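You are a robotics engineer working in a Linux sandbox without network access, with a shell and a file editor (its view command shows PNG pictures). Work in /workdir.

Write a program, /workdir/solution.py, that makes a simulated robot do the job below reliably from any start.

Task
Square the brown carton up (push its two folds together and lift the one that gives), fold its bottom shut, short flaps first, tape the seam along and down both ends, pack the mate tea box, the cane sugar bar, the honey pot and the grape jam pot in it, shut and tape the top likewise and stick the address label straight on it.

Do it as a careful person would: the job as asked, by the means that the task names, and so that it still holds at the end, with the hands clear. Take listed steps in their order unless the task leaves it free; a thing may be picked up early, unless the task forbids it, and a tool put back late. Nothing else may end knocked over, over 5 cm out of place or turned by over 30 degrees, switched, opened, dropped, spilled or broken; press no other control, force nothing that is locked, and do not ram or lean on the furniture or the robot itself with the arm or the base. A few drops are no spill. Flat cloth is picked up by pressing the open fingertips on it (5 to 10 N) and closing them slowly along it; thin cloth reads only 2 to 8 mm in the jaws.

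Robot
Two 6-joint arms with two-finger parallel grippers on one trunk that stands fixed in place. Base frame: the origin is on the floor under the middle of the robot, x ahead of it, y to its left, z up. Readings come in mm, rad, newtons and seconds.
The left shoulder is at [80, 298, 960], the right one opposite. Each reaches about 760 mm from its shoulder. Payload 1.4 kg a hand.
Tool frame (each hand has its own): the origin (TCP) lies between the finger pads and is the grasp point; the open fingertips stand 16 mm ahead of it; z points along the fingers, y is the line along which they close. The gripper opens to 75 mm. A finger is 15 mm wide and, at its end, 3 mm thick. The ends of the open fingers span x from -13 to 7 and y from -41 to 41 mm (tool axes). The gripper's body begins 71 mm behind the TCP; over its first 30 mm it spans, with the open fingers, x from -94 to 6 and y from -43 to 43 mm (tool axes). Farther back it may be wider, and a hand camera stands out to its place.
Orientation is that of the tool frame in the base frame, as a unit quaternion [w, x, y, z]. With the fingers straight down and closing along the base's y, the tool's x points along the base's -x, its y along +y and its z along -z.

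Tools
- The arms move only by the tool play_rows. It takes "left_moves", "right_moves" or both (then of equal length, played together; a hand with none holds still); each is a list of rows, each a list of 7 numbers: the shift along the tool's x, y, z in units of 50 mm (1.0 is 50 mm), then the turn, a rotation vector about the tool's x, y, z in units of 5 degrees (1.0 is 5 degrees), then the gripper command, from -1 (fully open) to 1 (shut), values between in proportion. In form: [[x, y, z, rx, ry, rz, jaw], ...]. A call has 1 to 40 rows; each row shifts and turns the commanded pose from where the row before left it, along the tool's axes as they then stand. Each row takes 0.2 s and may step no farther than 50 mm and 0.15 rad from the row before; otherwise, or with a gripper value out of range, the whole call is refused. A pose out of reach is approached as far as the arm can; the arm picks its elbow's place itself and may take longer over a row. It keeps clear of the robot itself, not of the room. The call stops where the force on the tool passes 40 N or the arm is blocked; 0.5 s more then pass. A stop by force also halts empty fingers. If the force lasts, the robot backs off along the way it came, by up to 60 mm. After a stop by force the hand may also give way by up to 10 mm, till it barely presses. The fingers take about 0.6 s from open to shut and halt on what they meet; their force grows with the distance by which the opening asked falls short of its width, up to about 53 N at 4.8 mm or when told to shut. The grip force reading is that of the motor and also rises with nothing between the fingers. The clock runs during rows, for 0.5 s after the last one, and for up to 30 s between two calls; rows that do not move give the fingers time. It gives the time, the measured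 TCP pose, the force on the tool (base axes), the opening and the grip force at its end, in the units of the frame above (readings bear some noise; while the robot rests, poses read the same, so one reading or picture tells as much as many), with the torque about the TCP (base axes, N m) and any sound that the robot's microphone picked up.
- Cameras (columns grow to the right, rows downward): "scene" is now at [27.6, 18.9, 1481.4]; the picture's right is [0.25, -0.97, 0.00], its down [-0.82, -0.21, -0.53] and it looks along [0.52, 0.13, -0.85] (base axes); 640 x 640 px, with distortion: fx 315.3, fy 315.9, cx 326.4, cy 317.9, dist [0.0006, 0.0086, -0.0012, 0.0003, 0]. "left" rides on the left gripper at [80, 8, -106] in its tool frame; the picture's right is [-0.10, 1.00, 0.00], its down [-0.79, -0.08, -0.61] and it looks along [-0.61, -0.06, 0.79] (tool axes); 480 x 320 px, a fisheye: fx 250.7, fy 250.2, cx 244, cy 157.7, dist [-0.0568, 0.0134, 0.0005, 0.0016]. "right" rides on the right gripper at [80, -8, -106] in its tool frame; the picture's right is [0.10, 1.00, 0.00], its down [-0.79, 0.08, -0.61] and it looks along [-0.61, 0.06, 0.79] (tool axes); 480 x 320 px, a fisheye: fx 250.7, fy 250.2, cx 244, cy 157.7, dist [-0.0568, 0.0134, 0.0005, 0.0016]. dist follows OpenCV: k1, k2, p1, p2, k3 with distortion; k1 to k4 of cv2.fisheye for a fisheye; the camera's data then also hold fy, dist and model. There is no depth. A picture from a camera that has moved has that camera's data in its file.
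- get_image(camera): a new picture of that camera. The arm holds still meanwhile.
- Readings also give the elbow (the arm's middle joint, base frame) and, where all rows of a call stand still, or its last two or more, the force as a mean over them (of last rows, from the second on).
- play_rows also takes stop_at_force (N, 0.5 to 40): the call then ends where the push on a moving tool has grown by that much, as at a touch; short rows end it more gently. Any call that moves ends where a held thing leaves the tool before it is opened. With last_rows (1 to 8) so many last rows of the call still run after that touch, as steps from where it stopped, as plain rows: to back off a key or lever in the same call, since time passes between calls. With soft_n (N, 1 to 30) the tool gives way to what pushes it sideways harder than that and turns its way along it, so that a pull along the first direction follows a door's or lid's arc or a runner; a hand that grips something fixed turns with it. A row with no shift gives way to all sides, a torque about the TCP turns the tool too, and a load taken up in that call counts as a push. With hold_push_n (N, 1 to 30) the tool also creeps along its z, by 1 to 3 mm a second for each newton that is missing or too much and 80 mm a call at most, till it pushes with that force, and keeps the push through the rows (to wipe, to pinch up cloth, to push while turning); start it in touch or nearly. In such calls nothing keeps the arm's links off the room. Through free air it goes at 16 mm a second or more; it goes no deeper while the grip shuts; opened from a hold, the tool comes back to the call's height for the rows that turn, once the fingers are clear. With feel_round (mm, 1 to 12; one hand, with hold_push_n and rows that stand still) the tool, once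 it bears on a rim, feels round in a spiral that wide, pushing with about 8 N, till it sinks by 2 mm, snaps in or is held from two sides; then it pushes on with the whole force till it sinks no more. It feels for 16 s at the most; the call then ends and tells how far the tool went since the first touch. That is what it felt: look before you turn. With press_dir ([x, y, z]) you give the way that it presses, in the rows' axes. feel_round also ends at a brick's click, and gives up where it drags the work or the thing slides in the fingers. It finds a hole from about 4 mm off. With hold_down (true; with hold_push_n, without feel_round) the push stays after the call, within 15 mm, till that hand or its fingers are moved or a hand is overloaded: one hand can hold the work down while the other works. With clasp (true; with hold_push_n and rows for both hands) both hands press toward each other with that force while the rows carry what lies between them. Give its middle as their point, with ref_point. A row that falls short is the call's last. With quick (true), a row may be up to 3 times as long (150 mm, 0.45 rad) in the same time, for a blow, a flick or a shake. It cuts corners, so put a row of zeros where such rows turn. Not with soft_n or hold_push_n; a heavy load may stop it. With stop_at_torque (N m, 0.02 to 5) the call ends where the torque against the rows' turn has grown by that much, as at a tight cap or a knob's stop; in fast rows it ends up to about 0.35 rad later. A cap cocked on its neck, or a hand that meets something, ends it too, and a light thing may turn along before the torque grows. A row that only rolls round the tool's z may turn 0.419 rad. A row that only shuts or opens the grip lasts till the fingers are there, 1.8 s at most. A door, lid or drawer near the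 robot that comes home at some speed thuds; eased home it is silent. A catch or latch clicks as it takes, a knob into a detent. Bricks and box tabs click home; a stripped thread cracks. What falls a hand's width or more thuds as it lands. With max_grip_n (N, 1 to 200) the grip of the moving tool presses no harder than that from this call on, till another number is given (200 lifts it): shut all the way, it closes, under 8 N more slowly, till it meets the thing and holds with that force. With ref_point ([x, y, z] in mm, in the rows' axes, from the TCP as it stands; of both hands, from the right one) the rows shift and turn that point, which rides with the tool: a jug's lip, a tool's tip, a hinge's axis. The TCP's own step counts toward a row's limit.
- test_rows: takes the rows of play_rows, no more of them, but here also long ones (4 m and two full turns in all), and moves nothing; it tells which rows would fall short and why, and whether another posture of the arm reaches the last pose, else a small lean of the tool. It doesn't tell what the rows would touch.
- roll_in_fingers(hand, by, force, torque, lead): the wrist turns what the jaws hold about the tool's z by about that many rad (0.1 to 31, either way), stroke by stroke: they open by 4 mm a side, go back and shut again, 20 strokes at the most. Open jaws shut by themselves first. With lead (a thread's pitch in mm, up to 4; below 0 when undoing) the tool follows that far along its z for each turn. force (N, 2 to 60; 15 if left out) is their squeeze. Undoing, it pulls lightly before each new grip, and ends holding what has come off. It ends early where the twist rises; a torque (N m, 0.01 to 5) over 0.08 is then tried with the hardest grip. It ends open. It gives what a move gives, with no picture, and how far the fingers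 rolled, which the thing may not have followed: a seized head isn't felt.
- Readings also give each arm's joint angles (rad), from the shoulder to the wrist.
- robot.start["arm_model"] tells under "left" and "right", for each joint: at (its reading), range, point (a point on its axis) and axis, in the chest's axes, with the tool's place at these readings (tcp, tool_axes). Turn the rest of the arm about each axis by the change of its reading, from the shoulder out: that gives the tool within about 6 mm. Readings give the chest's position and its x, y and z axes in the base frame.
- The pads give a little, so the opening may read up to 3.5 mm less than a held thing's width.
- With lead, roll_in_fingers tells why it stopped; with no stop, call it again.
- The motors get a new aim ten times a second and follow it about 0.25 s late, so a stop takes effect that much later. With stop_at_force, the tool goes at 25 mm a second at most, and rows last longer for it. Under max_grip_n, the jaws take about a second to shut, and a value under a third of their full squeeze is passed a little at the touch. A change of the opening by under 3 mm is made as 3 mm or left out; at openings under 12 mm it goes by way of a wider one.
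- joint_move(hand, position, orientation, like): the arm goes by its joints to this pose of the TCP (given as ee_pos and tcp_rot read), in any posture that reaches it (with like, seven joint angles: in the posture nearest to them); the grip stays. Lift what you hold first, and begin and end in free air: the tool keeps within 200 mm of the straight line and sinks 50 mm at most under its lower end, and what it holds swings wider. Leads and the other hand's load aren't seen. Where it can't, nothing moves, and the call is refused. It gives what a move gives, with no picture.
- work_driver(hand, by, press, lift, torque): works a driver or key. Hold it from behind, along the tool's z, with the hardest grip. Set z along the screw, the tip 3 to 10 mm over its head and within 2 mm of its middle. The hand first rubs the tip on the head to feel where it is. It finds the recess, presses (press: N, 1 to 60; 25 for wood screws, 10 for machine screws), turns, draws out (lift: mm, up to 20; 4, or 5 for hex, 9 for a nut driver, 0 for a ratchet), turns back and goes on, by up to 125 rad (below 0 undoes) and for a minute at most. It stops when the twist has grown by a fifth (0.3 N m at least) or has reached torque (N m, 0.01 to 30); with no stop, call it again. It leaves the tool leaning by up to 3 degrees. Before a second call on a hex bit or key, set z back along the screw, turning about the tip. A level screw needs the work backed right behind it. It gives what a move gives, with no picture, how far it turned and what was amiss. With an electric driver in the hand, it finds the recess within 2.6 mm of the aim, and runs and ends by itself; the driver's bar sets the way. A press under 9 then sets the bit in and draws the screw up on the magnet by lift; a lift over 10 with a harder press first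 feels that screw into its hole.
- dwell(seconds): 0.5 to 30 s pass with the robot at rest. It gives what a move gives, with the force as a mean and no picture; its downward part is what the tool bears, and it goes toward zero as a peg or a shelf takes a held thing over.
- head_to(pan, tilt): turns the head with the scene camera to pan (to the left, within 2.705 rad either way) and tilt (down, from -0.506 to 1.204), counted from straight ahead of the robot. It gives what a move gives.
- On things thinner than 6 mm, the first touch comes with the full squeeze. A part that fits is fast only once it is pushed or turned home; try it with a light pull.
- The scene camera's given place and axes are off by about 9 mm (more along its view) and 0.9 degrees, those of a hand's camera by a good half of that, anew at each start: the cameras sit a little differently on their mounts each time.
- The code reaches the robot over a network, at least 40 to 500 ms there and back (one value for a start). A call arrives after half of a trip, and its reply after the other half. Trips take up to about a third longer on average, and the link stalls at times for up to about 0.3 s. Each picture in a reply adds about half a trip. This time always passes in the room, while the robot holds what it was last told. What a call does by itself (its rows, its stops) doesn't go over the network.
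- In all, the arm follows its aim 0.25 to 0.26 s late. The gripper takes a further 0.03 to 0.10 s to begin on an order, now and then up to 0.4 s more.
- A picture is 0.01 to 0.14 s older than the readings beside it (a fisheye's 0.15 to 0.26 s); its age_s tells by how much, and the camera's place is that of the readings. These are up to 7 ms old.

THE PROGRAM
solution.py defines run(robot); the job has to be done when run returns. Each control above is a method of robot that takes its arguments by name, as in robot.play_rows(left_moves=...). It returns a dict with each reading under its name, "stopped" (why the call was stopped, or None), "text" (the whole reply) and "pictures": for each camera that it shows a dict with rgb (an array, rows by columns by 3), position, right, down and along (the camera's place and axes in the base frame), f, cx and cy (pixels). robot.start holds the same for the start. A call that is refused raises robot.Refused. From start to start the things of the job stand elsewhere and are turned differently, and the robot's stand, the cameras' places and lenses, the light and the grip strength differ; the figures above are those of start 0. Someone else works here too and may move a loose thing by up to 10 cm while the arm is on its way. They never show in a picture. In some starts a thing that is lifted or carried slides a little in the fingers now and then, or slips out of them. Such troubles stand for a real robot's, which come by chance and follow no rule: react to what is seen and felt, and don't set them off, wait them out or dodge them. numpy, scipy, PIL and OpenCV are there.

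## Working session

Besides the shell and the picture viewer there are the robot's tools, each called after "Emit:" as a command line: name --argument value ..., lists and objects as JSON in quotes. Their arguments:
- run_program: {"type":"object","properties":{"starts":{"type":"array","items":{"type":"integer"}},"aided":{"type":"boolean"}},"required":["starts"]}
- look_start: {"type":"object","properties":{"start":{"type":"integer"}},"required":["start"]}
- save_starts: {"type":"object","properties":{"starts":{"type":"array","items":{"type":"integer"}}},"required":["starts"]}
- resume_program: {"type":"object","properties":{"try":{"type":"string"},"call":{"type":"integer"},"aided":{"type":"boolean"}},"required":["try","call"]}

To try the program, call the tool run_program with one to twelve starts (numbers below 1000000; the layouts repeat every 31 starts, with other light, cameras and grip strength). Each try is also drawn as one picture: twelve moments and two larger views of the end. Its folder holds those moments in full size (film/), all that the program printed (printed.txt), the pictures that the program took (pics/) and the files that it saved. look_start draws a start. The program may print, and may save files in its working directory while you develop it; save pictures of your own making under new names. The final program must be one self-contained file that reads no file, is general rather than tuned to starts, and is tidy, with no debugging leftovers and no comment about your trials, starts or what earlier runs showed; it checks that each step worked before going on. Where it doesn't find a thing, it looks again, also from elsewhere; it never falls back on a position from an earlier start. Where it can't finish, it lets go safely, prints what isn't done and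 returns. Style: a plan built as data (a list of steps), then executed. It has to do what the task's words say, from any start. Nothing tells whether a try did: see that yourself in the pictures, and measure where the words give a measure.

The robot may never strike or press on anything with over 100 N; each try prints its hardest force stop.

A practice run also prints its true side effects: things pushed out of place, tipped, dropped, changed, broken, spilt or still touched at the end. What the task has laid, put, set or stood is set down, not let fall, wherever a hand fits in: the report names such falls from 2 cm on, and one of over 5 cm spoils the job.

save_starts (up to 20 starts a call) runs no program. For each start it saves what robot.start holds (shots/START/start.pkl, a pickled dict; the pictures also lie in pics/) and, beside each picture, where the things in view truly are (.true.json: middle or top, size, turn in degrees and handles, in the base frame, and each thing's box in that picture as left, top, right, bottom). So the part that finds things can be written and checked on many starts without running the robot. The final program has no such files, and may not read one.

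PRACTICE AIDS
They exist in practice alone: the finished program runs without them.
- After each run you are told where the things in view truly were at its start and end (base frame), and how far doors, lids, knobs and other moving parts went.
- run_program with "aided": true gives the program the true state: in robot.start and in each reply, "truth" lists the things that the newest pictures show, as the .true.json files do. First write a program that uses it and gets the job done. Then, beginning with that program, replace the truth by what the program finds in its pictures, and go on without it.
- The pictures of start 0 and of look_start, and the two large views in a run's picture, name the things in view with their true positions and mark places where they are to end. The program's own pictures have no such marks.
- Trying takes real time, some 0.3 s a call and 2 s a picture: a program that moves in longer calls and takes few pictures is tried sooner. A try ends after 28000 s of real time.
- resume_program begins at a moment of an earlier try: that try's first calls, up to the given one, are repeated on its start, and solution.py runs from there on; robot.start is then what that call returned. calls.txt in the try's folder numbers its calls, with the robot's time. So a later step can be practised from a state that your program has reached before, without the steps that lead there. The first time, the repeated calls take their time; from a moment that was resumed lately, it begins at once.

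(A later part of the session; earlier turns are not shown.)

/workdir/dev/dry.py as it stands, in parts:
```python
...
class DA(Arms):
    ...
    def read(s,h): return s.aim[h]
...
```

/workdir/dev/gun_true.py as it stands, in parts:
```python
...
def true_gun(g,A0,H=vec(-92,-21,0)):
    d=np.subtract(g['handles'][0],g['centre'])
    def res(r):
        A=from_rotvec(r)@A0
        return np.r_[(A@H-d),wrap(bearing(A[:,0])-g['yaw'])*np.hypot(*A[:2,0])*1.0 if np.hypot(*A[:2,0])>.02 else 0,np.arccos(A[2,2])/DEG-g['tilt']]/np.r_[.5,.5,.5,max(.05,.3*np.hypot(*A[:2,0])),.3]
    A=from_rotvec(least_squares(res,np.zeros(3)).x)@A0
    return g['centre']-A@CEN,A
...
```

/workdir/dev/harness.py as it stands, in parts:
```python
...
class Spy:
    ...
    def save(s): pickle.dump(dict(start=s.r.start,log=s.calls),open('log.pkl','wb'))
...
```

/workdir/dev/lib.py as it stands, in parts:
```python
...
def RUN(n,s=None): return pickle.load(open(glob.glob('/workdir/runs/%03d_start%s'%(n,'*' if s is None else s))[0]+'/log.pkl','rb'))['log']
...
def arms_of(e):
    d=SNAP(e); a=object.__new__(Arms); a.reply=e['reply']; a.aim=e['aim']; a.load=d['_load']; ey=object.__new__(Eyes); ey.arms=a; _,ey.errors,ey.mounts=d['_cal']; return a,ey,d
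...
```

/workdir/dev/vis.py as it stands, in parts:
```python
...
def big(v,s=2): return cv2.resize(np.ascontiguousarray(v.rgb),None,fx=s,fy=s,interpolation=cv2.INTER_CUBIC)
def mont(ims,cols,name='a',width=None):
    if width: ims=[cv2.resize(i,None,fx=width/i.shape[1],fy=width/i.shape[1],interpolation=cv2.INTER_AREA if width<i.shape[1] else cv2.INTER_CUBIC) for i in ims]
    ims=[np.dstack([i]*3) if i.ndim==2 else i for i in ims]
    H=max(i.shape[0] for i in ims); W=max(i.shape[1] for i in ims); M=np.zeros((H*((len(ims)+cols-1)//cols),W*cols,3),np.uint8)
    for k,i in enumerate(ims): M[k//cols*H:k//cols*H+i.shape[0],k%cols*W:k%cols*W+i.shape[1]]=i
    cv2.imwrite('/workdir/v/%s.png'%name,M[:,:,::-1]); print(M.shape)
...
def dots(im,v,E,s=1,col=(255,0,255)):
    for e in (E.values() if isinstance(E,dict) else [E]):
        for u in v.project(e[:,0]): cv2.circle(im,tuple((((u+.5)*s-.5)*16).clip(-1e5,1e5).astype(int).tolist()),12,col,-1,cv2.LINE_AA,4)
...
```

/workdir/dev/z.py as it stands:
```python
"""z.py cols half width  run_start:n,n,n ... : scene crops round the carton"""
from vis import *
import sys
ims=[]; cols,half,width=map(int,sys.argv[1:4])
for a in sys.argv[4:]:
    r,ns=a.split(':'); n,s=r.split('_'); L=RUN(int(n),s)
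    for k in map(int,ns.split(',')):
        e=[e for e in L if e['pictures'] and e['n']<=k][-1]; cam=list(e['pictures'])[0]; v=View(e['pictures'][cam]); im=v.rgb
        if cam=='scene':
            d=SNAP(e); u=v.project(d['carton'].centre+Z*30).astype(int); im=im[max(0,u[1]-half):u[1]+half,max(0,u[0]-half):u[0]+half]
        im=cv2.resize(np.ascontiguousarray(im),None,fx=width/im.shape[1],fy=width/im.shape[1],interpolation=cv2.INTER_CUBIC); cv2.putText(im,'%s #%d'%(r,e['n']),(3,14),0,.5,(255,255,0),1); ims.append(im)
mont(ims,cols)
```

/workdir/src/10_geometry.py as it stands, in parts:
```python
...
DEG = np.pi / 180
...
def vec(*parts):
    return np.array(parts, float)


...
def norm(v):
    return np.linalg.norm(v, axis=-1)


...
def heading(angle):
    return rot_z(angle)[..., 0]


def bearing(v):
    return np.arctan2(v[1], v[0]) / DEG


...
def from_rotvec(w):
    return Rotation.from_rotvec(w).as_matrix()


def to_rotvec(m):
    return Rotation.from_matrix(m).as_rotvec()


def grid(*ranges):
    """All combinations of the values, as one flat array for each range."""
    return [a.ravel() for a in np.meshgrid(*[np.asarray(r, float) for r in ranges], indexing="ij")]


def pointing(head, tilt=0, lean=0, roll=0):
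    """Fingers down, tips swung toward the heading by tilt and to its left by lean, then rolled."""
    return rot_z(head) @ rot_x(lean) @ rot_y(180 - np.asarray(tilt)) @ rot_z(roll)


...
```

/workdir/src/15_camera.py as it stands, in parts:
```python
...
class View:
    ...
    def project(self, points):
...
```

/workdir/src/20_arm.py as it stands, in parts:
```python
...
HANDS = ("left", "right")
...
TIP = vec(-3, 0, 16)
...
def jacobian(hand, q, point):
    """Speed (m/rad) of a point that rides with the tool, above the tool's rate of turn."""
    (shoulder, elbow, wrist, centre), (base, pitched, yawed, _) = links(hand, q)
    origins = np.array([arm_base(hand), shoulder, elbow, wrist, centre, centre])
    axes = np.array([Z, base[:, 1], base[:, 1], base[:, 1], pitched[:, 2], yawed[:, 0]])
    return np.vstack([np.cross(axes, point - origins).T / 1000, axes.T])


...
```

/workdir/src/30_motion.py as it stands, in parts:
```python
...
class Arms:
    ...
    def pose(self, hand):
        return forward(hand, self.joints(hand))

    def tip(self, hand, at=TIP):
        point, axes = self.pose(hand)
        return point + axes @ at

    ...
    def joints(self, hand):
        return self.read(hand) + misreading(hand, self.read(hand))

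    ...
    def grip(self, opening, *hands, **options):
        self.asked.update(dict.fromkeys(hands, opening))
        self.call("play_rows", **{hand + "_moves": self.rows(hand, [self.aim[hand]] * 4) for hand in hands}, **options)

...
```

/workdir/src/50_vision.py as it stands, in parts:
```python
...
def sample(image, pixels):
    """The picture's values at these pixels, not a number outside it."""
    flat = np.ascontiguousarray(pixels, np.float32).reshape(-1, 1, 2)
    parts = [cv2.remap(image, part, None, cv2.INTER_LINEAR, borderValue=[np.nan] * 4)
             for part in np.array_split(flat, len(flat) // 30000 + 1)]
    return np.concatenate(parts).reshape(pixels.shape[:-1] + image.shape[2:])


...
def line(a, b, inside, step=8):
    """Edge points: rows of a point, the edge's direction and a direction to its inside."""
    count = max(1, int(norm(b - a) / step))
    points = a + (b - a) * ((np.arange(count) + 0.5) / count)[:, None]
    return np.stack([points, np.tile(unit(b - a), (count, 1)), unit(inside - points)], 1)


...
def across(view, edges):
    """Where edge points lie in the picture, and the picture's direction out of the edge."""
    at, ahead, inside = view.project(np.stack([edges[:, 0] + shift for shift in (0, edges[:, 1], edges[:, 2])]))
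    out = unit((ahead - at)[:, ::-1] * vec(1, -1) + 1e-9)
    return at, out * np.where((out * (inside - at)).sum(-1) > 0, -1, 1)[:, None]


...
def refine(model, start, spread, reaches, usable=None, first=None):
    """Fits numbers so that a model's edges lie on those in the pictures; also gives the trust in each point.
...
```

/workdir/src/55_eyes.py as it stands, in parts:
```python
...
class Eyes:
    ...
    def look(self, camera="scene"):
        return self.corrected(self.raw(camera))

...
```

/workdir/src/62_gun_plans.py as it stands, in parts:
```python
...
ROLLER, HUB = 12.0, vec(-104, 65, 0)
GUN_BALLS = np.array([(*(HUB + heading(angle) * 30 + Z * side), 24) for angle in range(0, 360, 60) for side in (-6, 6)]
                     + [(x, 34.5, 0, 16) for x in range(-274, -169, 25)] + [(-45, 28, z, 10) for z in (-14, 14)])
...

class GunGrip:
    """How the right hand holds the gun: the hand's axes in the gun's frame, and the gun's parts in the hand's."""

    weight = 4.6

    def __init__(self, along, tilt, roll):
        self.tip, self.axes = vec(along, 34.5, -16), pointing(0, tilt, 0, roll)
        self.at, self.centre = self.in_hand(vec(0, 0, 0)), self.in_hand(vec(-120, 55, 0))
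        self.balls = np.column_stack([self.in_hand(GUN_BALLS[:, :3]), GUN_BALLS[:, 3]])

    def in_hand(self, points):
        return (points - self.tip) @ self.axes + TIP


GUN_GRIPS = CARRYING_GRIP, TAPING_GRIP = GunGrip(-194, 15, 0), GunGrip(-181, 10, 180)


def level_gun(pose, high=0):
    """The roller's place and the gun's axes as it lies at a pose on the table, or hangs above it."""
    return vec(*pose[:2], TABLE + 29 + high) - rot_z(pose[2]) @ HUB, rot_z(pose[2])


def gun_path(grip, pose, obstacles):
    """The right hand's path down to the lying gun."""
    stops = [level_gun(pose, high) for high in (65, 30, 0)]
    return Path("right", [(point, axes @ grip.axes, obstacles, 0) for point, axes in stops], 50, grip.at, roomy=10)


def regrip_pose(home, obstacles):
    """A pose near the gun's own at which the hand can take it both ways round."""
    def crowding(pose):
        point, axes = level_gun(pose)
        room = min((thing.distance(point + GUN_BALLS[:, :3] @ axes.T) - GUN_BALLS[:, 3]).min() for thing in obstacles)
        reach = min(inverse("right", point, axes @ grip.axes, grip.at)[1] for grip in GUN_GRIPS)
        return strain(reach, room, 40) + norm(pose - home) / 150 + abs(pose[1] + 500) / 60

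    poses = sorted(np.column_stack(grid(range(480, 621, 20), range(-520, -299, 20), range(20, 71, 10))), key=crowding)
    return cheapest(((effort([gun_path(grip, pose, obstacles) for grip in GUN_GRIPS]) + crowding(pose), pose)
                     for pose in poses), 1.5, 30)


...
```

```bash
cd /workdir/dev; python3 - <<'E'
from lib import *
import re
for run,s in [(96,'1'),(96,'5'),(96,'10'),(96,'17')]+[(r,'9') for r in range(76,92)]:
    try: txt=open(glob.glob('/workdir/runs/%03d_start%s'%(run,s))[0]+'/out.txt').read()
    except: continue
    m=re.search(r'#(\d+) lifted',txt)
    if not m: continue
    n=int(m.group(1)); o=[]
    for e in RUN(run,s):
        if n-5<=e['n']<=n and e['name']!='get_image':
            a,_,d=arms_of(e); o.append('%.1f/%.1f'%(a.tip('left')[2],a.tip('right')[2]))
        if e['n']==n:
            T=e['T']; o.append('wall z %s %s'%(T['brown carton']['centre'][2],T['brown carton']['tilt'])); o.append('tilts %s'%[round(np.arccos(-a.pose(h)[1][2,2])/DEG) for h in HANDS])
    print(run,s,*o,re.findall(r'squeeze (\d+)',txt)[-1:])
for e in RUN(96,'13'):
    if e['n'] in (107,108): a,_,d=arms_of(e); print(np.round(a.read('left')/DEG),np.round(a.aim['left']/DEG),e['reply']['left_torque'],np.linalg.svd(jacobian('left',a.joints('left'),a.tip('left')))[1].round(3)*10,d['poses'],d['table'],e['reply']['stopped'])
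E
python3 z.py 2 130 450 96_13:105 96_17:127; grep -i "force\|side eff" ../runs/096_start13/printed.txt | head
```

```text
96 1 740.1/740.6 739.9/742.8 739.9/746.1 740.0/748.7 740.1/800.5 wall z 757.0 8 tilts [35, 29] ['13']
96 5 740.8/740.8 741.0/743.1 741.4/745.7 741.6/748.8 741.9/800.7 wall z 742.0 0 tilts [34, 32] ['15']
96 10 740.4/738.2 740.1/740.6 741.3/743.4 740.8/746.5 740.8/799.8 wall z 757.0 8 tilts [37, 29] ['15']
96 17 738.5/741.0 738.4/743.4 738.9/744.2 738.8/745.2 738.8/796.5 wall z 757.0 8 tilts [34, 40] ['25']
77 9 877.8/859.7 875.6/860.7 894.5/876.5 wall z 881.0 89 tilts [94, 74] []
78 9 878.8/860.2 879.5/860.9 894.5/876.2 wall z 880.0 89 tilts [94, 74] []
79 9 857.6/861.6 857.7/862.1 872.7/881.2 wall z 874.0 90 tilts [87, 60] []
80 9 858.2/862.6 858.4/863.9 868.5/887.2 wall z 881.0 93 tilts [83, 62] []
81 9 858.1/863.0 858.8/863.9 871.2/884.6 wall z 876.0 91 tilts [83, 61] []
[-34.   2. 154.  -5.  -8. 107.] [-35.   2. 154.  -5.  -7. 107.] [0.01, 0.06, 0.01] [18.6 14.4 10.   1.9  1.5  1.2] {'tea': array([381.1, 536.1, 136.7]), 'sugar': array([444.3, 395.3, 134.1]), 'label': array([403.5, 238.7, -21.3]), 'leaflet': array([725. ,  76. , -13.2]), 'gun': array([ 481.8, -501.6,   29.8]), 'honey': array([ 388. , -364. ,  -12.4]), 'jam': array([ 538. , -364. ,   -8.4])} [np.float64(258.0), np.float64(-624.0), np.float64(664.0)] None
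[-34.  24. 157. -29.  -8. 107.] [-35.  26. 157. -30.  -7. 106.] [-0.02, -0.05, -0.01] [18.6 14.4 10.   2.   1.5  1.1] {'tea': array([381.1, 536.1, 136.7]), 'sugar': array([444.3, 395.3, 134.1]), 'label': array([403.5, 238.7, -21.3]), 'leaflet': array([725. ,  76. , -13.2]), 'gun': array([ 481.8, -501.6,   29.8]), 'honey': array([ 388. , -364. ,  -12.4]), 'jam': array([ 538. , -364. ,   -8.4])} [np.float64(258.0), np.float64(-624.0), np.float64(664.0)] stopped in row 10 (left hand): the force on the tool passed its limit at 40 N (the readings are from after the stop); the commanded pose is now the measured one
(450, 900, 3)
```

```bash
cd /workdir; python3 - <<'E'
from PIL import Image
import glob
f=sorted(glob.glob('/workdir/runs/096_start13/film/*'))[-1]; im=Image.open(f); print(f,im.size); im.resize((800,int(800*im.size[1]/im.size[0]))).save('/workdir/v/b.png')
E
```

```text
/workdir/runs/096_start13/film/11_243s.png (640, 400)
```

View /workdir/v/b.png

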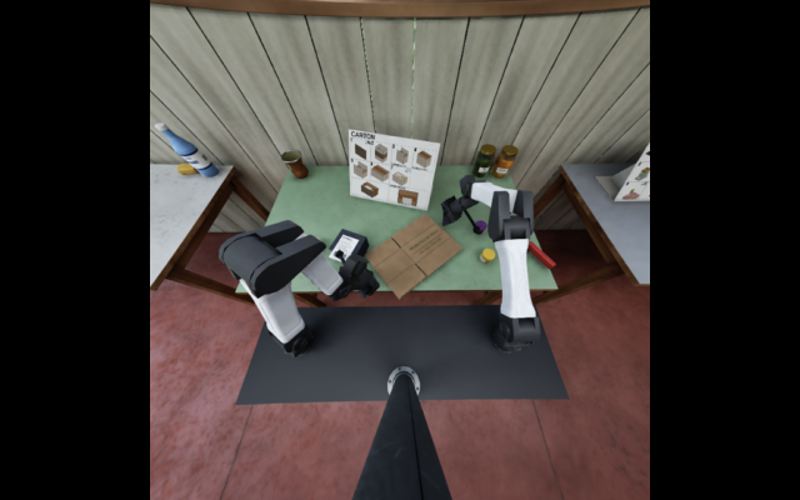

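```bash
cd /workdir; python3 - <<'E'
p='src/62_gun_plans.py'; s=open(p).read()
a=s.index('class GunGrip:'); b=s.index('def level_gun')
s=s[:a]+'''class GunGrip:
    """How the right hand holds the gun: its fingertips and axes in the gun's frame, and the gun's parts in the hand's."""

    weight = 4.6

    def __init__(self, tip, axes):
        self.tip, self.axes = tip, axes
        self.at, self.centre = self.in_hand(vec(0, 0, 0)), self.in_hand(vec(-120, 55, 0))
        self.balls = np.column_stack([self.in_hand(GUN_BALLS[:, :3]), GUN_BALLS[:, 3]])

    def in_hand(self, points):
        return (points - self.tip) @ self.axes + TIP

    def slid(self, change):
        return GunGrip(self.tip + change[:3], from_rotvec(change[3:] * DEG) @ self.axes)


GUN_GRIPS = CARRYING_GRIP, TAPING_GRIP = (GunGrip(vec(-194, 34.5, -16), pointing(0, 15)),
                                          GunGrip(vec(-181, 34.5, -16), pointing(0, 10, 0, 180)))


def tape_edges(eye):
    """The edges of the tape on the roll and round the roller: those at its sides, and those below."""
    sides, below = [], []
    for middle, radius, span in ((HUB, 53, 65), (vec(0, 0, 0), ROLLER, 130)):
        lowest = bearing(eye - middle) + np.arccos(radius / norm((eye - middle)[:2])) / DEG
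        point, *arc = middle + heading(lowest - np.r_[0, np.linspace(20, span, 9)]) * radius
        sides += [line(a + Z * side, b + Z * side, a) for a, b in zip(arc, arc[1:]) for side in (-24, 24)]
        below.append(line(point - Z * 20, point + Z * 20, middle, 5))
    return np.vstack(sides), np.vstack(below)


def fit_grip(view, point, axes, grip):
    """How the upright gun truly sits in the hand that stands at this pose, and how much of the tape's edges shows."""
    images = view.tones[..., 2] + view.tones[..., 0], view.tones[..., 0] - view.tones[..., 1]
    parts = tape_edges(grip.tip + grip.axes @ ((view.position - point) @ axes - TIP))

    def model(change):
        seat = grip.slid(change)
        return [(view, image, np.stack([point + seat.in_hand(edges[:, 0]) @ axes.T,
                                        *[edges[:, k] @ seat.axes @ axes.T for k in (1, 2)]], 1))
                for image, edges in zip(images, parts)]

    def evidence(change):
        falls = [np.clip(sample(image, at - out * 1.5) - sample(image, at + out * 1.5), -0.5, 0.5)
                 for _, image, edges in model(change) for at, out in [across(view, edges)]]
        return np.nansum(np.concatenate(falls)) - ((change / spread) ** 2).sum() / 4

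    spread = vec(6, 1.5, 4, 0.7, 2.5, 0.7)
    first = max(np.column_stack(grid(range(-15, 16, 3), [0], range(-9, 10, 3), [0], range(-7, 8), [0])), key=evidence)
    change, trust = refine(model, np.zeros(6), spread, (2, 2), first=first)
    return grip.slid(change), trust.mean()


'''+s[b:]
open(p,'w').write(s)
E
cd dev; cat > _t2.py <<'E'
from vis import *
from gun_true import true_gun,carton_frame
ims=[]
for run,s,n in ((96,'5',229),(96,'5',241),(92,'9',513),(92,'9',525),(96,'10',209),(97,'5',243),(99,'5',243),(100,'5',243)):
    e=[e for e in RUN(run,s) if e['n']==n][0]; a,ey,d=arms_of(e); a.load={'left':None,'right':None}; a.call=lambda *x,**k:{'pictures':e['pictures']}; v=ey.look()
    P,H=a.pose('right'); t=time.time(); g,tr=fit_grip(v,P,H,TAPING_GRIP)
    p,A=a.tip('right',g.at),H@g.axes.T; p0=a.tip('right',TAPING_GRIP.at); tp,tA=true_gun(e['T']['red tape gun'],A); tp=tp+tA@vec(7,5,0)
    print(run,s,n,'trust %.2f'%tr,'slide',(g.tip-TAPING_GRIP.tip).round(1),(to_rotvec(g.axes@TAPING_GRIP.axes.T)/DEG).round(1),'err before',((p0-tp)@A).round(),'after',((p-tp)@A).round(),'%.1fs'%(time.time()-t))
    S=4; im=big(v,S)
    for E_ in tape_edges((v.position-p)@A): dots(im,v,np.stack([p+E_[:,0]@A.T]*3,1),S,(0,255,255))
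    u=((v.project(p+A@vec(-60,30,0)))*S).astype(int); ims.append(im[u[1]-170:u[1]+170,u[0]-120:u[0]+120])
mont(ims,4)
E
python3 _t2.py 2>&1 | grep -v Warn
```

```text
96 5 229 trust 0.31 slide [ 3.7 -0.4 -1.6] [ 0.  -1.  -0.1] err before [ 1. -5.  3.] after [-3. -4.  1.] 0.5s
96 5 241 trust 0.53 slide [-0.6  0.   0.1] [-0.  -1.4 -0.1] err before [2. 2. 4.] after [ 3.  3. -0.] 0.4s
92 9 513 trust 0.38 slide [ 4.2 -0.5 -2.6] [ 0.   0.5 -0.2] err before [ 2. -3. -4.] after [-3. -1.  0.] 0.4s
92 9 525 trust 0.55 slide [ 0.9 -0.2  0.4] [-0.   0.2 -0.2] err before [ 3.  1. -0.] after [2. 2. 0.] 0.4s
96 10 209 trust 0.34 slide [ 1.3 -0.2 -1. ] [ 0.  -0.3 -0.1] err before [3. 3. 5.] after [2. 3. 5.] 0.4s
97 5 243 trust 0.00 slide [0. 0. 0.] [0. 0. 0.] err before [1. 5. 7.] after [1. 5. 7.] 0.4s
99 5 243 trust 0.00 slide [0. 0. 0.] [0. 0. 0.] err before [6. 4. 1.] after [6. 4. 1.] 0.4s
100 5 243 trust 0.00 slide [-0.2 -0.  -0.2] [-0.  0.  0.] err before [6. 5. 0.] after [6. 5. 1.] 0.4s
(680, 960, 3)
```

View /workdir/v/a.png

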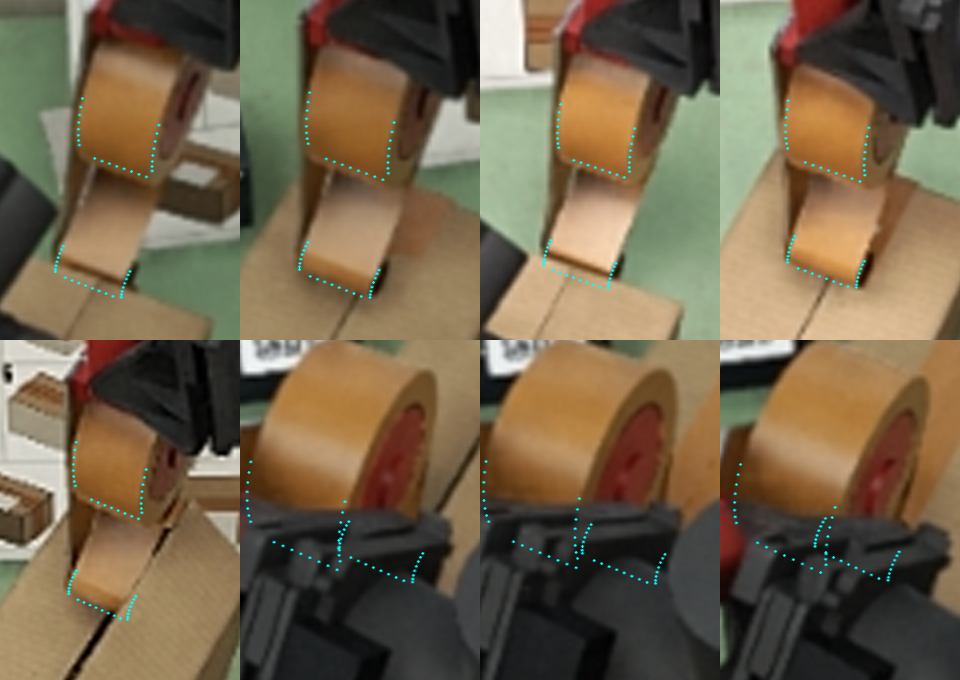

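```bash
cd /workdir; wc -l src/*; cat src/70_job.py
```

```text
   122 src/10_geometry.py
    44 src/15_camera.py
   216 src/20_arm.py
   195 src/30_motion.py
   167 src/40_things.py
   317 src/50_vision.py
    71 src/55_eyes.py
   291 src/60_plans.py
   125 src/62_gun_plans.py
    65 src/64_goods_plans.py
    38 src/66_label_plans.py
   506 src/70_job.py
     2 src/80_plan.py
  2159 total
# ---------------------------------------------------------------- the job


class Job:
    """The steps of the job. Each looks at how things stand, does what is missing and checks it."""

    def __init__(self, arms, eyes):
        self.arms, self.eyes = arms, eyes
        self.poses, self.carton = {}, None

    def around(self, *skip):
        return Bench({name: pose for name, pose in self.poses.items() if name not in skip}, *self.table)

    def everything(self, *skip):
        return FLOOR + self.around(*skip) + (self.carton.boxes() if self.carton else [])

    def park(self):
        for hand in sorted(HANDS, key=lambda hand: -self.arms.tip(hand)[2]):
            self.arms.park(hand, self.everything())

    def look_at_carton(self, expected=None):
        self.carton = expected or self.carton
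        self.park()
        self.carton = self.eyes.carton(self.carton)
        return self.carton

    def find_all(self, view):
        found = {name: look.find(view, *WORK_AREA) for name, look in LOOKS.items()}
        log("found", *["%s %.2f" % (name, shown) for name, (_, shown) in found.items()])
        poses = {name: pose for name, (pose, _) in found.items()}
        x, y, yaw = poses["flat"] = right_way_round(view, poses["flat"])
        self.poses = {name: pose for name, pose in poses.items() if name != "flat"} | {"leaflet": find_leaflet(view)}
        self.table = find_table(view)
        self.carton = lying(vec(x, y, 0) - heading(yaw) * WIDTH / 2, yaw, 2)
        return poses

    def survey(self):
        arms, eyes = self.arms, self.eyes
        for hand in HANDS:
            arms.park(hand, UNKNOWN_ROOM)
        arms.call("head_to", **HEAD)
        views = [eyes.raw("scene")]
        poses = self.find_all(views[0])
        for hand in HANDS:
            for posture in SURVEY_POSTURES[hand]:
                arms.travel(hand, vec(*posture) * DEG, self.everything())
                views.append(eyes.raw(hand))
            arms.park(hand, self.everything())
        log("calibrated", eyes.calibrate(views, {name: poses[name] for name in LANDMARKS}))
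        self.find_all(eyes.look())

    def pinch(self, *hands):
        self.arms.grip(0, *hands)
        if min(map(self.arms.opening, hands)) < 1:
            raise Trouble("the fingers missed the flap")

    def shift_flat(self):
        """Pushes the flat carton about until both hands can get at its folds."""
        arms = self.arms
        for _ in range(6):
            if squaring_paths(self.carton, self.around())[0] < 5:
                break
            path, states = sound(nudging_plan(self.carton, self.around()), "shift the flat carton")
            hand = path.hand
            arms.begin({hand: path.q[0]}, self.everything(), 0)
            arms.play({hand: backed(hand, path.q[1], Z * 12)}, 12)
            arms.settle({hand: backed(hand, path.q[1], Z * 12)}, 2.5)
            arms.play({hand: [loaded(hand, backed(hand, q, -Z * 5), -Z * 2) for q in path.q[1:-1]]}, 10)
            note("nudged", cs(states[-1]))
            arms.play({hand: path.q[-1]}, 12)
            self.look_at_carton(states[-1])

    def square_up(self):
        arms, flat, things = self.arms, self.carton, self.around()
        paths, states = sound(squaring_paths(flat, things), "square the carton up")
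        stopper, lifter = "left", "right"

        def squeezing(step, force):
            carton = states[step]
            diagonal = unit(carton.axes @ (X * LENGTH + heading(carton.corner) * WIDTH))
            down = Z * (2 + force / 4)
            return {stopper: loaded(stopper, paths[stopper].q[step], diagonal * vec(force, force, 0) - down),
                    lifter: loaded(lifter, paths[lifter].q[step] + trim * (step < 3), -diagonal * force)}

        def span():
            return norm(arms.tip(stopper) - arms.tip(lifter))

        def gives(force):
            before = span()
            arms.play(squeezing(3, force), 10)
            log("squeeze", force, before.round(1), span().round(1), arms.tip(lifter)[2].round())
            return before - span() > 3.5

        arms.begin({hand: path.q[0] for hand, path in paths.items()}, self.everything(), 0)
        arms.play({hand: loaded(hand, backed(hand, path.q[1], -Z * 8 * (hand == lifter)), -Z * 2) for hand, path in paths.items()}, 12)
        log("table", arms.tip(lifter)[2].round(1))
        ready = paths[lifter].q[1]
        trim = backed(lifter, ready, Z * (arms.tip(lifter) + 7 - place_of(lifter, ready))) - ready
        arms.play({lifter: ready + trim}, 8)
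        for force in (1.5, 6):
            arms.play(squeezing(2, force), 7)
        if span() < LENGTH + WIDTH * np.cos(flat.corner * DEG) - 14:
            raise Trouble("a finger slid over the fold")
        arms.play(squeezing(3, 7), 7)
        note("lifted")
        opened = flat.corner > 8 or any(map(gives, range(9, 28, 2)))
        rest = [squeezing(step, force) for step, force in enumerate((6, 5, 4, 4, 4, 1, 0, 0), 4)]
        for both in rest if opened else (squeezing(3, 3), squeezing(2, 0), squeezing(1, 0)):
            arms.play(both, 9)
        along = flat.axes[:, 0]
        note("left alone")
        arms.shift({stopper: Z * 70 - along * 20, lifter: Z * 70 + along * 15})
        if self.look_at_carton(states[-1]).corner < 35:
            raise Trouble("the carton fell flat again")

    def carry(self, path, states):
        """Follows a path that ends with one posture for each state of the carton and one for leaving it."""
        arms, hand = self.arms, path.hand
        arms.begin({hand: path.q[0]}, self.everything(), max(48, path.opening))
        arms.play({hand: path.q[1:-len(states)]}, 10)
        note("on")
        self.pinch(hand)
        note("pinched")
        for q in path.q[-len(states):-2]:
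            arms.play({hand: loaded(hand, q, Z * 1.3)}, 14)
        note("carried")
        arms.play({hand: loaded(hand, path.q[-2], -Z)}, 6)
        note("down")
        arms.relax(hand)
        arms.grip(40, hand)
        arms.play({hand: path.q[-1]}, 12)
        self.look_at_carton(states[-1])

    def stand_bottom_up(self):
        self.carry(*sound(standing_plan(self.carton, self.around()), "stand the carton up"))
        if self.carton.axes[2, 2] < 0.95:
            raise Trouble("the carton does not stand")

    def reshape(self, paths, states):
        arms = self.arms
        arms.begin({hand: paths[hand].q[0] for hand in HANDS}, self.everything(), 44)
        arms.play({hand: paths[hand].q[1] for hand in HANDS}, 12)
        self.pinch(*HANDS)
        for step in range(1, len(states)):
            arms.play({hand: paths[hand].q[step + 1] for hand in HANDS}, 12)
        arms.relax(*HANDS)
        arms.grip(40, *HANDS)
        arms.play({hand: paths[hand].q[-1] for hand in HANDS}, 12)
        self.look_at_carton(states[-1])

    def true_up(self):
        """Card springs back, so the corners are bent well past square before the carton is left square."""
        tube, things = self.carton, self.around()

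        def through(place, swing):
            bent = place.but(corner=152, axes=rot_z(swing) @ goal.axes)
            return shaping_paths([tube] + slid(tube, bent) + slid(bent, goal.but(corner=86)), things)

        goal = self.closing_place()
        plans = (through(place, swing) for place in (goal, tube) for swing in (-40, -55, -25))
        self.reshape(*sound(cheapest(plans, 4), "true the carton up"))

    def closing_place(self):
        places = closing_places(self.around(), 90 * (max(self.carton.lower) > 80))
        return sound(cheapest(((self.awkwardness(place), place) for place in places), 4, 12), "fold the flaps")[0]

    def awkwardness(self, place):
        """How hard it is at this place to fold the flaps, and to pack the goods that are still to go in."""
        things = self.around()
        packing = [packing_path(name, vec(480, 380 * SIDE[hand], 0), place, [])[0]
                   for name, hand in (("tea", "left"), ("honey", "right")) if name in self.poses and max(place.lower) > 80]
        return max([long_flap_paths(place, FLOOR + things)[0], *packing]) + things.crowding(place, 25, 55)

    def fold_short_flaps(self):
        arms, carton = self.arms, self.carton
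        paths, = sound(short_flap_paths(carton, FLOOR + self.around()), "fold the short flaps")
        arms.begin({hand: paths[hand].q[0] for hand in HANDS}, self.everything(), 44)
        arms.play({hand: paths[hand].pushing[1:-3] for hand in HANDS}, 10)
        note("short")
        arms.play({hand: paths[hand].q[-3:] for hand in HANDS}, 12)
        if min(self.look_at_carton(carton.folded({0: 78, 1: 78})).upper[:2]) < 60:
            raise Trouble("a short flap stands open")

    def fold_long_flaps(self):
        arms, carton = self.arms, self.carton
        bridge, turn, push = sound(long_flap_paths(carton, FLOOR + self.around()), "fold the long flaps")
        away = carton.wall(3)[1]

        def turning(step, force=vec(0, 0, -6)):
            return loaded("left", turn.q[step + 1], force)

        arms.begin({"left": turn.q[0]}, self.everything(), 44)
        arms.play({"left": turn.q[1]}, 12)
        self.pinch("left")
        arms.travel("right", bridge.q[0], self.everything(), 10)
        arms.play({"right": [bridge.q[1]] + [loaded("right", q, -Z * 4, vec(-45, 0, -30)) for q in bridge.q[2:4]]}, 10)
        note("bridge")
        arms.play({"left": [turning(step) for step in range(4)]}, 8)
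        note("42")
        arms.play({"right": bridge.q[4]}, 12)
        arms.play({"left": turning(4)}, 8)
        note("50")
        self.carton = carton.folded({0: 90, 1: 90, 2: 50})
        arms.travel("right", push.q[0], self.everything(), 0)
        arms.play({"right": push.q[1]}, 10)
        pushes = [loaded("right", q, -carton.flap(3, max(0, angle - 15 * (angle < 80)))[2] * force)
                  for q, (angle, _, force) in zip(push.q, SECOND_FLAP)]
        holds = [turning(4, away * 0.6 * force * np.cos(angle * DEG) - Z * 6) for angle, _, force in SECOND_FLAP]
        arms.play({"right": pushes[2:], "left": holds[2:]}, 8)
        arms.play({"left": [turning(5, -Z * 3), turning(6, -Z * 3)]}, 8)
        note("68")
        arms.play({"left": [turn.q[6], turn.q[5], turn.q[4]]}, 8)
        arms.play({"right": [push.q[7], push.q[6], backed("right", push.q[5], Z * 20), backed("right", push.q[5], Z * 70)]}, 10)
        arms.relax("left")
        arms.grip(26, "left")
        arms.shift({"left": carton.flap(2, 42)[1] * 15 - arms.pose("left")[1][:, 2] * 40 + Z * 15})
        if min(self.look_at_carton(carton.folded({0: 87, 1: 87, 2: 40, 3: 48})).upper[2:]) < 25:
            raise Trouble("a long flap stands open")

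    def slide_to(self, goal, flaps):
        self.carry(*sound(carrying_path(self.carton, goal, self.around(), flaps, 0), "slide the carton"))

    def turn_for_taping(self):
        self.slide_to(*sound(taping_place(self.carton, self.around()), "tape the carton"), [2, 3])

    def take_gun(self, grip):
        arms = self.arms
        self.locate("gun")
        path = gun_path(grip, self.poses["gun"], self.everything("gun"))
        arms.begin({"right": path.q[0]}, self.everything(), 56)
        arms.play({"right": path.q[1:]}, 12)
        arms.settle({"right": path.q[-1]}, 2.5)
        arms.grip(0, "right")
        log("gun", arms.opening("right"), arms.tip("right", grip.at) - level_gun(self.poses["gun"])[0])
        if not 17 < arms.opening("right") < 27:
            raise Trouble("the fingers missed the tape gun")
        arms.load["right"] = grip
        del self.poses["gun"]
        arms.play({"right": path.q[1::-1]}, 12)

    def lay_gun(self, pose):
        arms = self.arms
        path = gun_path(arms.load["right"], pose, self.everything())
        arms.begin({"right": path.q[0]}, self.everything())
        arms.play({"right": [path.q[1], backed("right", path.q[2], -Z * 2)]}, 8)
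        point, axes = arms.tip("right", arms.load["right"].at), arms.pose("right")[1] @ arms.load["right"].axes.T
        self.poses["gun"], arms.load["right"] = vec(*(point + axes @ HUB)[:2], bearing(axes[:, 0])), None
        arms.play({"right": path.q[2]}, 6)
        arms.relax("right")
        arms.grip(56, "right")
        arms.play({"right": path.q[1::-1]}, 15)

    def turn_gun(self):
        self.gun_home = self.poses["gun"]
        pose, = sound(regrip_pose(self.gun_home, self.everything("gun")[1:]), "turn the tape gun")
        self.take_gun(CARRYING_GRIP)
        self.lay_gun(pose)
        self.gun_ready = pose

    def ready_gun(self):
        self.take_gun(TAPING_GRIP)

    def tape(self):
        arms, carton, grip = self.arms, self.carton, TAPING_GRIP
        stroke, across, beside = sound(taping_paths(carton, FLOOR + self.around()), "tape the seam")
        pitches, along = stroke.pitches, carton.axes[:, 0]

        def roller():
            return (arms.tip("right", grip.at) - carton.centre) @ carton.axes

        def holding(q, force, against=0):
            inward = unit((carton.centre - place_of("left", q)) * vec(1, 1, 0))
            return loaded("left", q, (inward / 5 - Z) * force - along * against)

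        def roll(x, z, pitch, push=vec(0, 0, 0), hold=None):
            """Moves the roller while the left hand holds the carton against its push; gives its place and what was heard."""
            q = inverse("right", carton.place(x, 0, z), gun_axes(carton, pitch) @ grip.axes, grip.at)[0]
            paths = {"right": loaded("right", q, carton.axes @ push, grip.at)}
            arms.play(paths if hold is None else paths | {"left": holding(hold, 15, push[0])}, 7)
            log("#%d" % SPY.n, "roll", (round(x), round(z), round(pitch)), roller().round(), (arms.push("right", grip.at) @ carton.axes).round(), arms.reply.get("heard", ""))
            if norm(roller() - vec(x, 0, z)) > 20:
                raise Trouble("the roller left its track")
            return roller()[0], roller()[2], arms.reply.get("heard", "")

        arms.begin({"left": across.q[0]}, self.everything(), FULL_OPENING)
        arms.play({"left": across.q[1]}, 12)
        for q, opening, force in zip(across.q[2:], (58, 44), (8, 15)):
            arms.asked["left"] = opening
            arms.play({"left": holding(q, force)}, 8)
        note("held")
        self.carton, hold = carton.folded(dict.fromkeys(range(4), 90)), across.q[3]
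        arms.travel("right", stroke.q[0], self.everything())
        arms.play({"right": stroke.q[1]}, 12)
        x, _, _ = roll(END + ROLLER - 4, TOP - TAIL, pitches[2], -X / 2)
        for force in (3, 6):
            x, _, _ = roll(x, TOP - TAIL, pitches[2], -X * force, hold)
        sounds = ""
        for z in np.linspace(TOP - TAIL, TOP - 10, 4)[1:]:
            x, _, heard = roll(x, z, pitches[2], Z - X * 6, hold)
            sounds += heard
        note("up")
        if "rip" not in sounds:
            raise Trouble("the tape did not take hold")
        edge = x - 5
        roll(x, TOP + 3, pitches[3], -X * 2, hold)
        roll(edge, TOP + ROLLER + 4, pitches[3] - 3, -X, hold)
        roll(edge - 16, TOP + ROLLER - 2, pitches[4], -X - Z, hold)
        _, z, _ = roll(edge - 18, TOP + ROLLER - 4, pitches[4], -X / 2 - Z * 2.5, hold)
        for x in (edge - 20, 75, 52, 30):
            _, z, _ = roll(x, z, pitches[5], -Z * 6 - X, hold)
        arms.relax("left")
        arms.shift({"left": Z * 60 - along * 40})
        arms.park("left", self.everything())
        note("left off")
        for x in (0, -35, -70):
            _, z, _ = roll(x, z, np.interp(x, (-END + 10, -40, 40), pitches[7:4:-1]), -Z * 5 - X)
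        arms.travel("left", beside.q[0], self.everything(), 0)
        hold = beside.q[1]
        arms.play({"left": [hold, holding(hold, 6)]}, 8)
        _, z, _ = roll(-END + 14, z, pitches[7], -Z * 5 - X, hold)
        note("beside")
        roll(-END - 4, z + 2, pitches[8], -X - Z, hold)
        roll(-END - ROLLER - 6, z - 4, pitches[8], -X, hold)
        x, _, _ = roll(-END - ROLLER + 2, TOP - 16, pitches[9], -Z, hold)
        for z, force in zip(np.linspace(TOP - 16, TOP - TAIL, 4), (4, 6, 6, 6)):
            x, _, _ = roll(x, z, pitches[9], X * force - Z, hold)
        note("down")
        for pitch in np.arange(pitches[9] + 8, pitches[10] + 17, 6):
            x, _, heard = roll(x, TOP - TAIL, pitch, X * 6 - Z, hold)
            if "snap" in heard:
                break
        else:
            raise Trouble("the tape was not cut")
        roll(x - 14, TOP - TAIL, pitch, hold=hold)
        arms.relax(*HANDS)
        arms.shift({"left": Z * 50, "right": Z * 15 - along * 25})
        arms.travel("right", stroke.q[-1], self.everything())

    def upend(self):
        arms = self.arms
        paths, states = sound(upending_plan(self.carton, self.around()), "turn the carton over")
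        walls, trim = facing_flaps(states[-1], 1), dict.fromkeys(HANDS, vec(0, 0, 0))

        pads = {hand: TIP + Y * FULL_OPENING / 2 * np.sign(forward(hand, paths[hand].q[2])[1][:, 1] @ states[0].wall(walls[hand])[1])
                for hand in HANDS}

        def clasp(step, force, lift):
            """Soft wrists buckle under a hard squeeze, so it is light and the hands are kept opposite each other."""
            goals = {hand: paths[hand].q[step + 2] for hand in HANDS}
            normals = {hand: states[step].wall(walls[hand])[1] for hand in HANDS}
            arms.play({hand: loaded(hand, backed(hand, q, trim[hand]), Z * lift - normals[hand] * force, pads[hand])
                       for hand, q in goals.items()}, 10)
            for hand, q in goals.items():
                miss = place_of(hand, q) - arms.tip(hand)
                trim[hand] = trim[hand] + (miss - normals[hand] * (miss @ normals[hand])) * 0.4 * (lift > 0)
            rel("clasp %d %s %s" % (step, *[(arms.tip(h) - place_of(h, q)).round() for h, q in goals.items()]))
            if norm(arms.tip("left", pads["left"]) - arms.tip("right", pads["right"])) < WIDTH - 10:
                raise Trouble("the carton slipped from between the hands")

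        arms.begin({hand: paths[hand].q[0] for hand in HANDS}, self.everything(), FULL_OPENING)
        arms.play({hand: paths[hand].q[1] for hand in HANDS}, 12)
        arms.settle({hand: paths[hand].q[1] for hand in HANDS}, 2.5)
        last = len(states) - 1
        for stage in [(0, 1, 0), (0, 5.5, 0)] + [(step, 5.5, 0.65 * (step < 7)) for step in range(1, last)] + [(last, 5.5, -1), (last, 0, 0)]:
            clasp(*stage)
        arms.play({hand: paths[hand].q[-2:] for hand in HANDS}, 12)
        self.look_at_carton(states[-1])

    def turn_over(self):
        self.carton = self.carton.folded(dict.fromkeys(range(4), 90)).half_round(0)
        self.upend()
        self.carry(*sound(righting_plan(self.carton, self.around()), "set the carton on its bottom"))
        self.carton = self.carton.facing()

    def put_gun_aside(self):
        self.lay_gun(self.gun_ready)

    def put_gun_back(self):
        self.take_gun(CARRYING_GRIP)
        self.lay_gun(self.gun_home)

    def ready_for_flaps(self):
        self.carton = self.carton.facing()
        if self.awkwardness(self.carton) > 4.5:
            self.slide_to(self.closing_place(), [2, 3])

    def stick_label(self):
        arms, shut = self.arms, self.carton
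        self.locate("label")
        pose = self.poses["label"]
        path, = sound(label_path(pose, shut, FLOOR + self.around("label") + solids("label", pose)[:1]), "stick the label on")
        hand, (peeling, sticking) = path.hand, np.split(path.q, [len(PEELING)])
        arms.begin({hand: peeling[0]}, self.everything(), 24)
        for q in peeling[1:3]:
            arms.play({hand: q}, 10)
            arms.settle({hand: q})
        arms.grip(0, hand)
        arms.play({hand: peeling[3:]}, 8)
        arms.load[hand] = HeldLabel()
        arms.travel(hand, sticking[0], self.everything(), pace=25)
        arms.load[hand] = None
        for q in sticking[1:6]:
            arms.play({hand: q}, 8)
            arms.settle({hand: q})
            lab()
        arms.grip(10, hand)
        arms.play({hand: sticking[6:]}, 6)

    def smooth_label(self):
        arms = self.arms
        self.park()
        lab()
        pose = vec(*self.carton.place(0, LABEL_ASIDE)[:2], bearing(self.carton.axes[:, 0]))
        path, = sound(wiping_path(pose, self.carton, FLOOR + self.around()), "smooth the label down")
        hand = path.hand
        arms.begin({hand: path.q[0]}, self.everything(), 0)
        for above, first, last, off in path.q.reshape(-1, 4, 6):
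            arms.play({hand: [above, first]}, 10)
            arms.play({hand: [loaded(hand, q, -Z * 3) for q in (first, last)]}, 10)
            rel("wiped")
            arms.play({hand: off}, 10)
        arms.shift({hand: Z * 40})
        self.park()
        lab()

    def locate(self, name):
        """Looks for a thing on the table anew; one that the carton hides is taken to be where it was."""
        self.park()
        view = self.eyes.look()
        view.tones[cv2.dilate(silhouette(view, self.carton.boxes()), np.ones((7, 7))) > 0] = np.nan
        pose, shown = LOOKS[name].find(view, *WORK_AREA)
        log("locate", name, pose.round(1), round(shown, 2), perr(name, pose, tru(SPY.T)[name]).round(1) if SPY.T else "")
        if shown > 0.3:
            self.poses[name] = pose

    def confirm(self, name, hand):
        pose, shown = LOOKS[name].confirm(self.eyes.look(hand), self.poses[name])
        log("glance", name, pose.round(1), round(shown, 2), perr(name, pose, tru(SPY.T)[name]).round(1) if SPY.T else "")
        if shown < 0.4:
            raise Trouble(f"the {name} is not where it was")
        self.poses[name] = pose

    def move_goods(self, name, plan):
        """Takes one of the goods and sets it down as the plan for its pose has it."""
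        arms, width = self.arms, GOODS[name][1]

        def check_hold():
            log("hold", arms.opening(hand))
            if not width - 8 < arms.opening(hand) < width + 5:
                raise Trouble(f"the {name} is not in the hand")

        self.locate(name)
        path, *_ = sound(plan(self.poses[name]), "move the " + name)
        arms.begin({path.hand: path.q[0]}, self.everything(), FULL_OPENING)
        self.confirm(name, path.hand)
        path, held, pose = sound(plan(self.poses[name]), "move the " + name)
        hand = path.hand
        arms.begin({hand: path.q[1]}, self.everything(), FULL_OPENING)
        arms.settle({hand: path.q[1]}, 2.5)
        arms.play({hand: path.q[2]}, 12)
        arms.settle({hand: path.q[2]}, 2.5)
        arms.grip(0, hand, max_grip_n=25)
        arms.grip(0, hand)
        check_hold()
        del self.poses[name]
        arms.load[hand] = held
        arms.play({hand: path.q[3]}, 15)
        check_hold()
        arms.travel(hand, path.q[4], self.everything(), pace=30)
        check_hold()
        for part in (path.q[5:7], path.q[7:8], path.q[8:]):
            arms.play({hand: part}, 12)
            arms.settle({hand: part[-1]}, 2.5)
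            rel("down %s" % (arms.tip(hand) - place_of(hand, part[-1])).round())
        arms.load[hand] = None
        arms.play({hand: backed(hand, path.q[-1], -Z * 7)}, 6)
        rel("set")
        arms.grip(width + 12, hand, max_grip_n=200)
        arms.play({hand: path.q[:3:-1]}, 15)
        return pose

    def clear_away(self):
        """Moves the goods that are in the way of the work, or that could not be packed from where they stand."""
        reserved = [WORKING_ROOM] + squaring_room(self.carton, self.around(*GOODS))
        place = closing_places(self.around(*GOODS), 90)[0]

        def badly_placed(name):
            middle = vec(*self.poses[name][:2], TABLE)
            return (min(box.distance(middle) for box in reserved) < GOODS[name][0] / 2 - 10
                    or packing_path(name, self.poses[name], place, self.around(name))[0] > 6)

        for name in [*GOODS] * 2:
            def plan(pose):
                return parking_plan(name, pose, self.around(name), reserved, place)

            if badly_placed(name) and plan(self.poses[name])[0] <= 20:
                self.poses[name] = self.move_goods(name, plan)

    def pack(self, name):
        self.carton = self.carton.facing()
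        self.locate(name)
        if packing_path(name, self.poses[name], self.carton, self.around(name))[0] > 8:
            self.poses[name] = self.move_goods(name, lambda pose: parking_plan(name, pose, self.around(name), [WORKING_ROOM], self.carton))
        self.move_goods(name, lambda pose: packing_path(name, pose, self.carton, self.around(name)))
        self.look_at_carton()
        packed(name)
```

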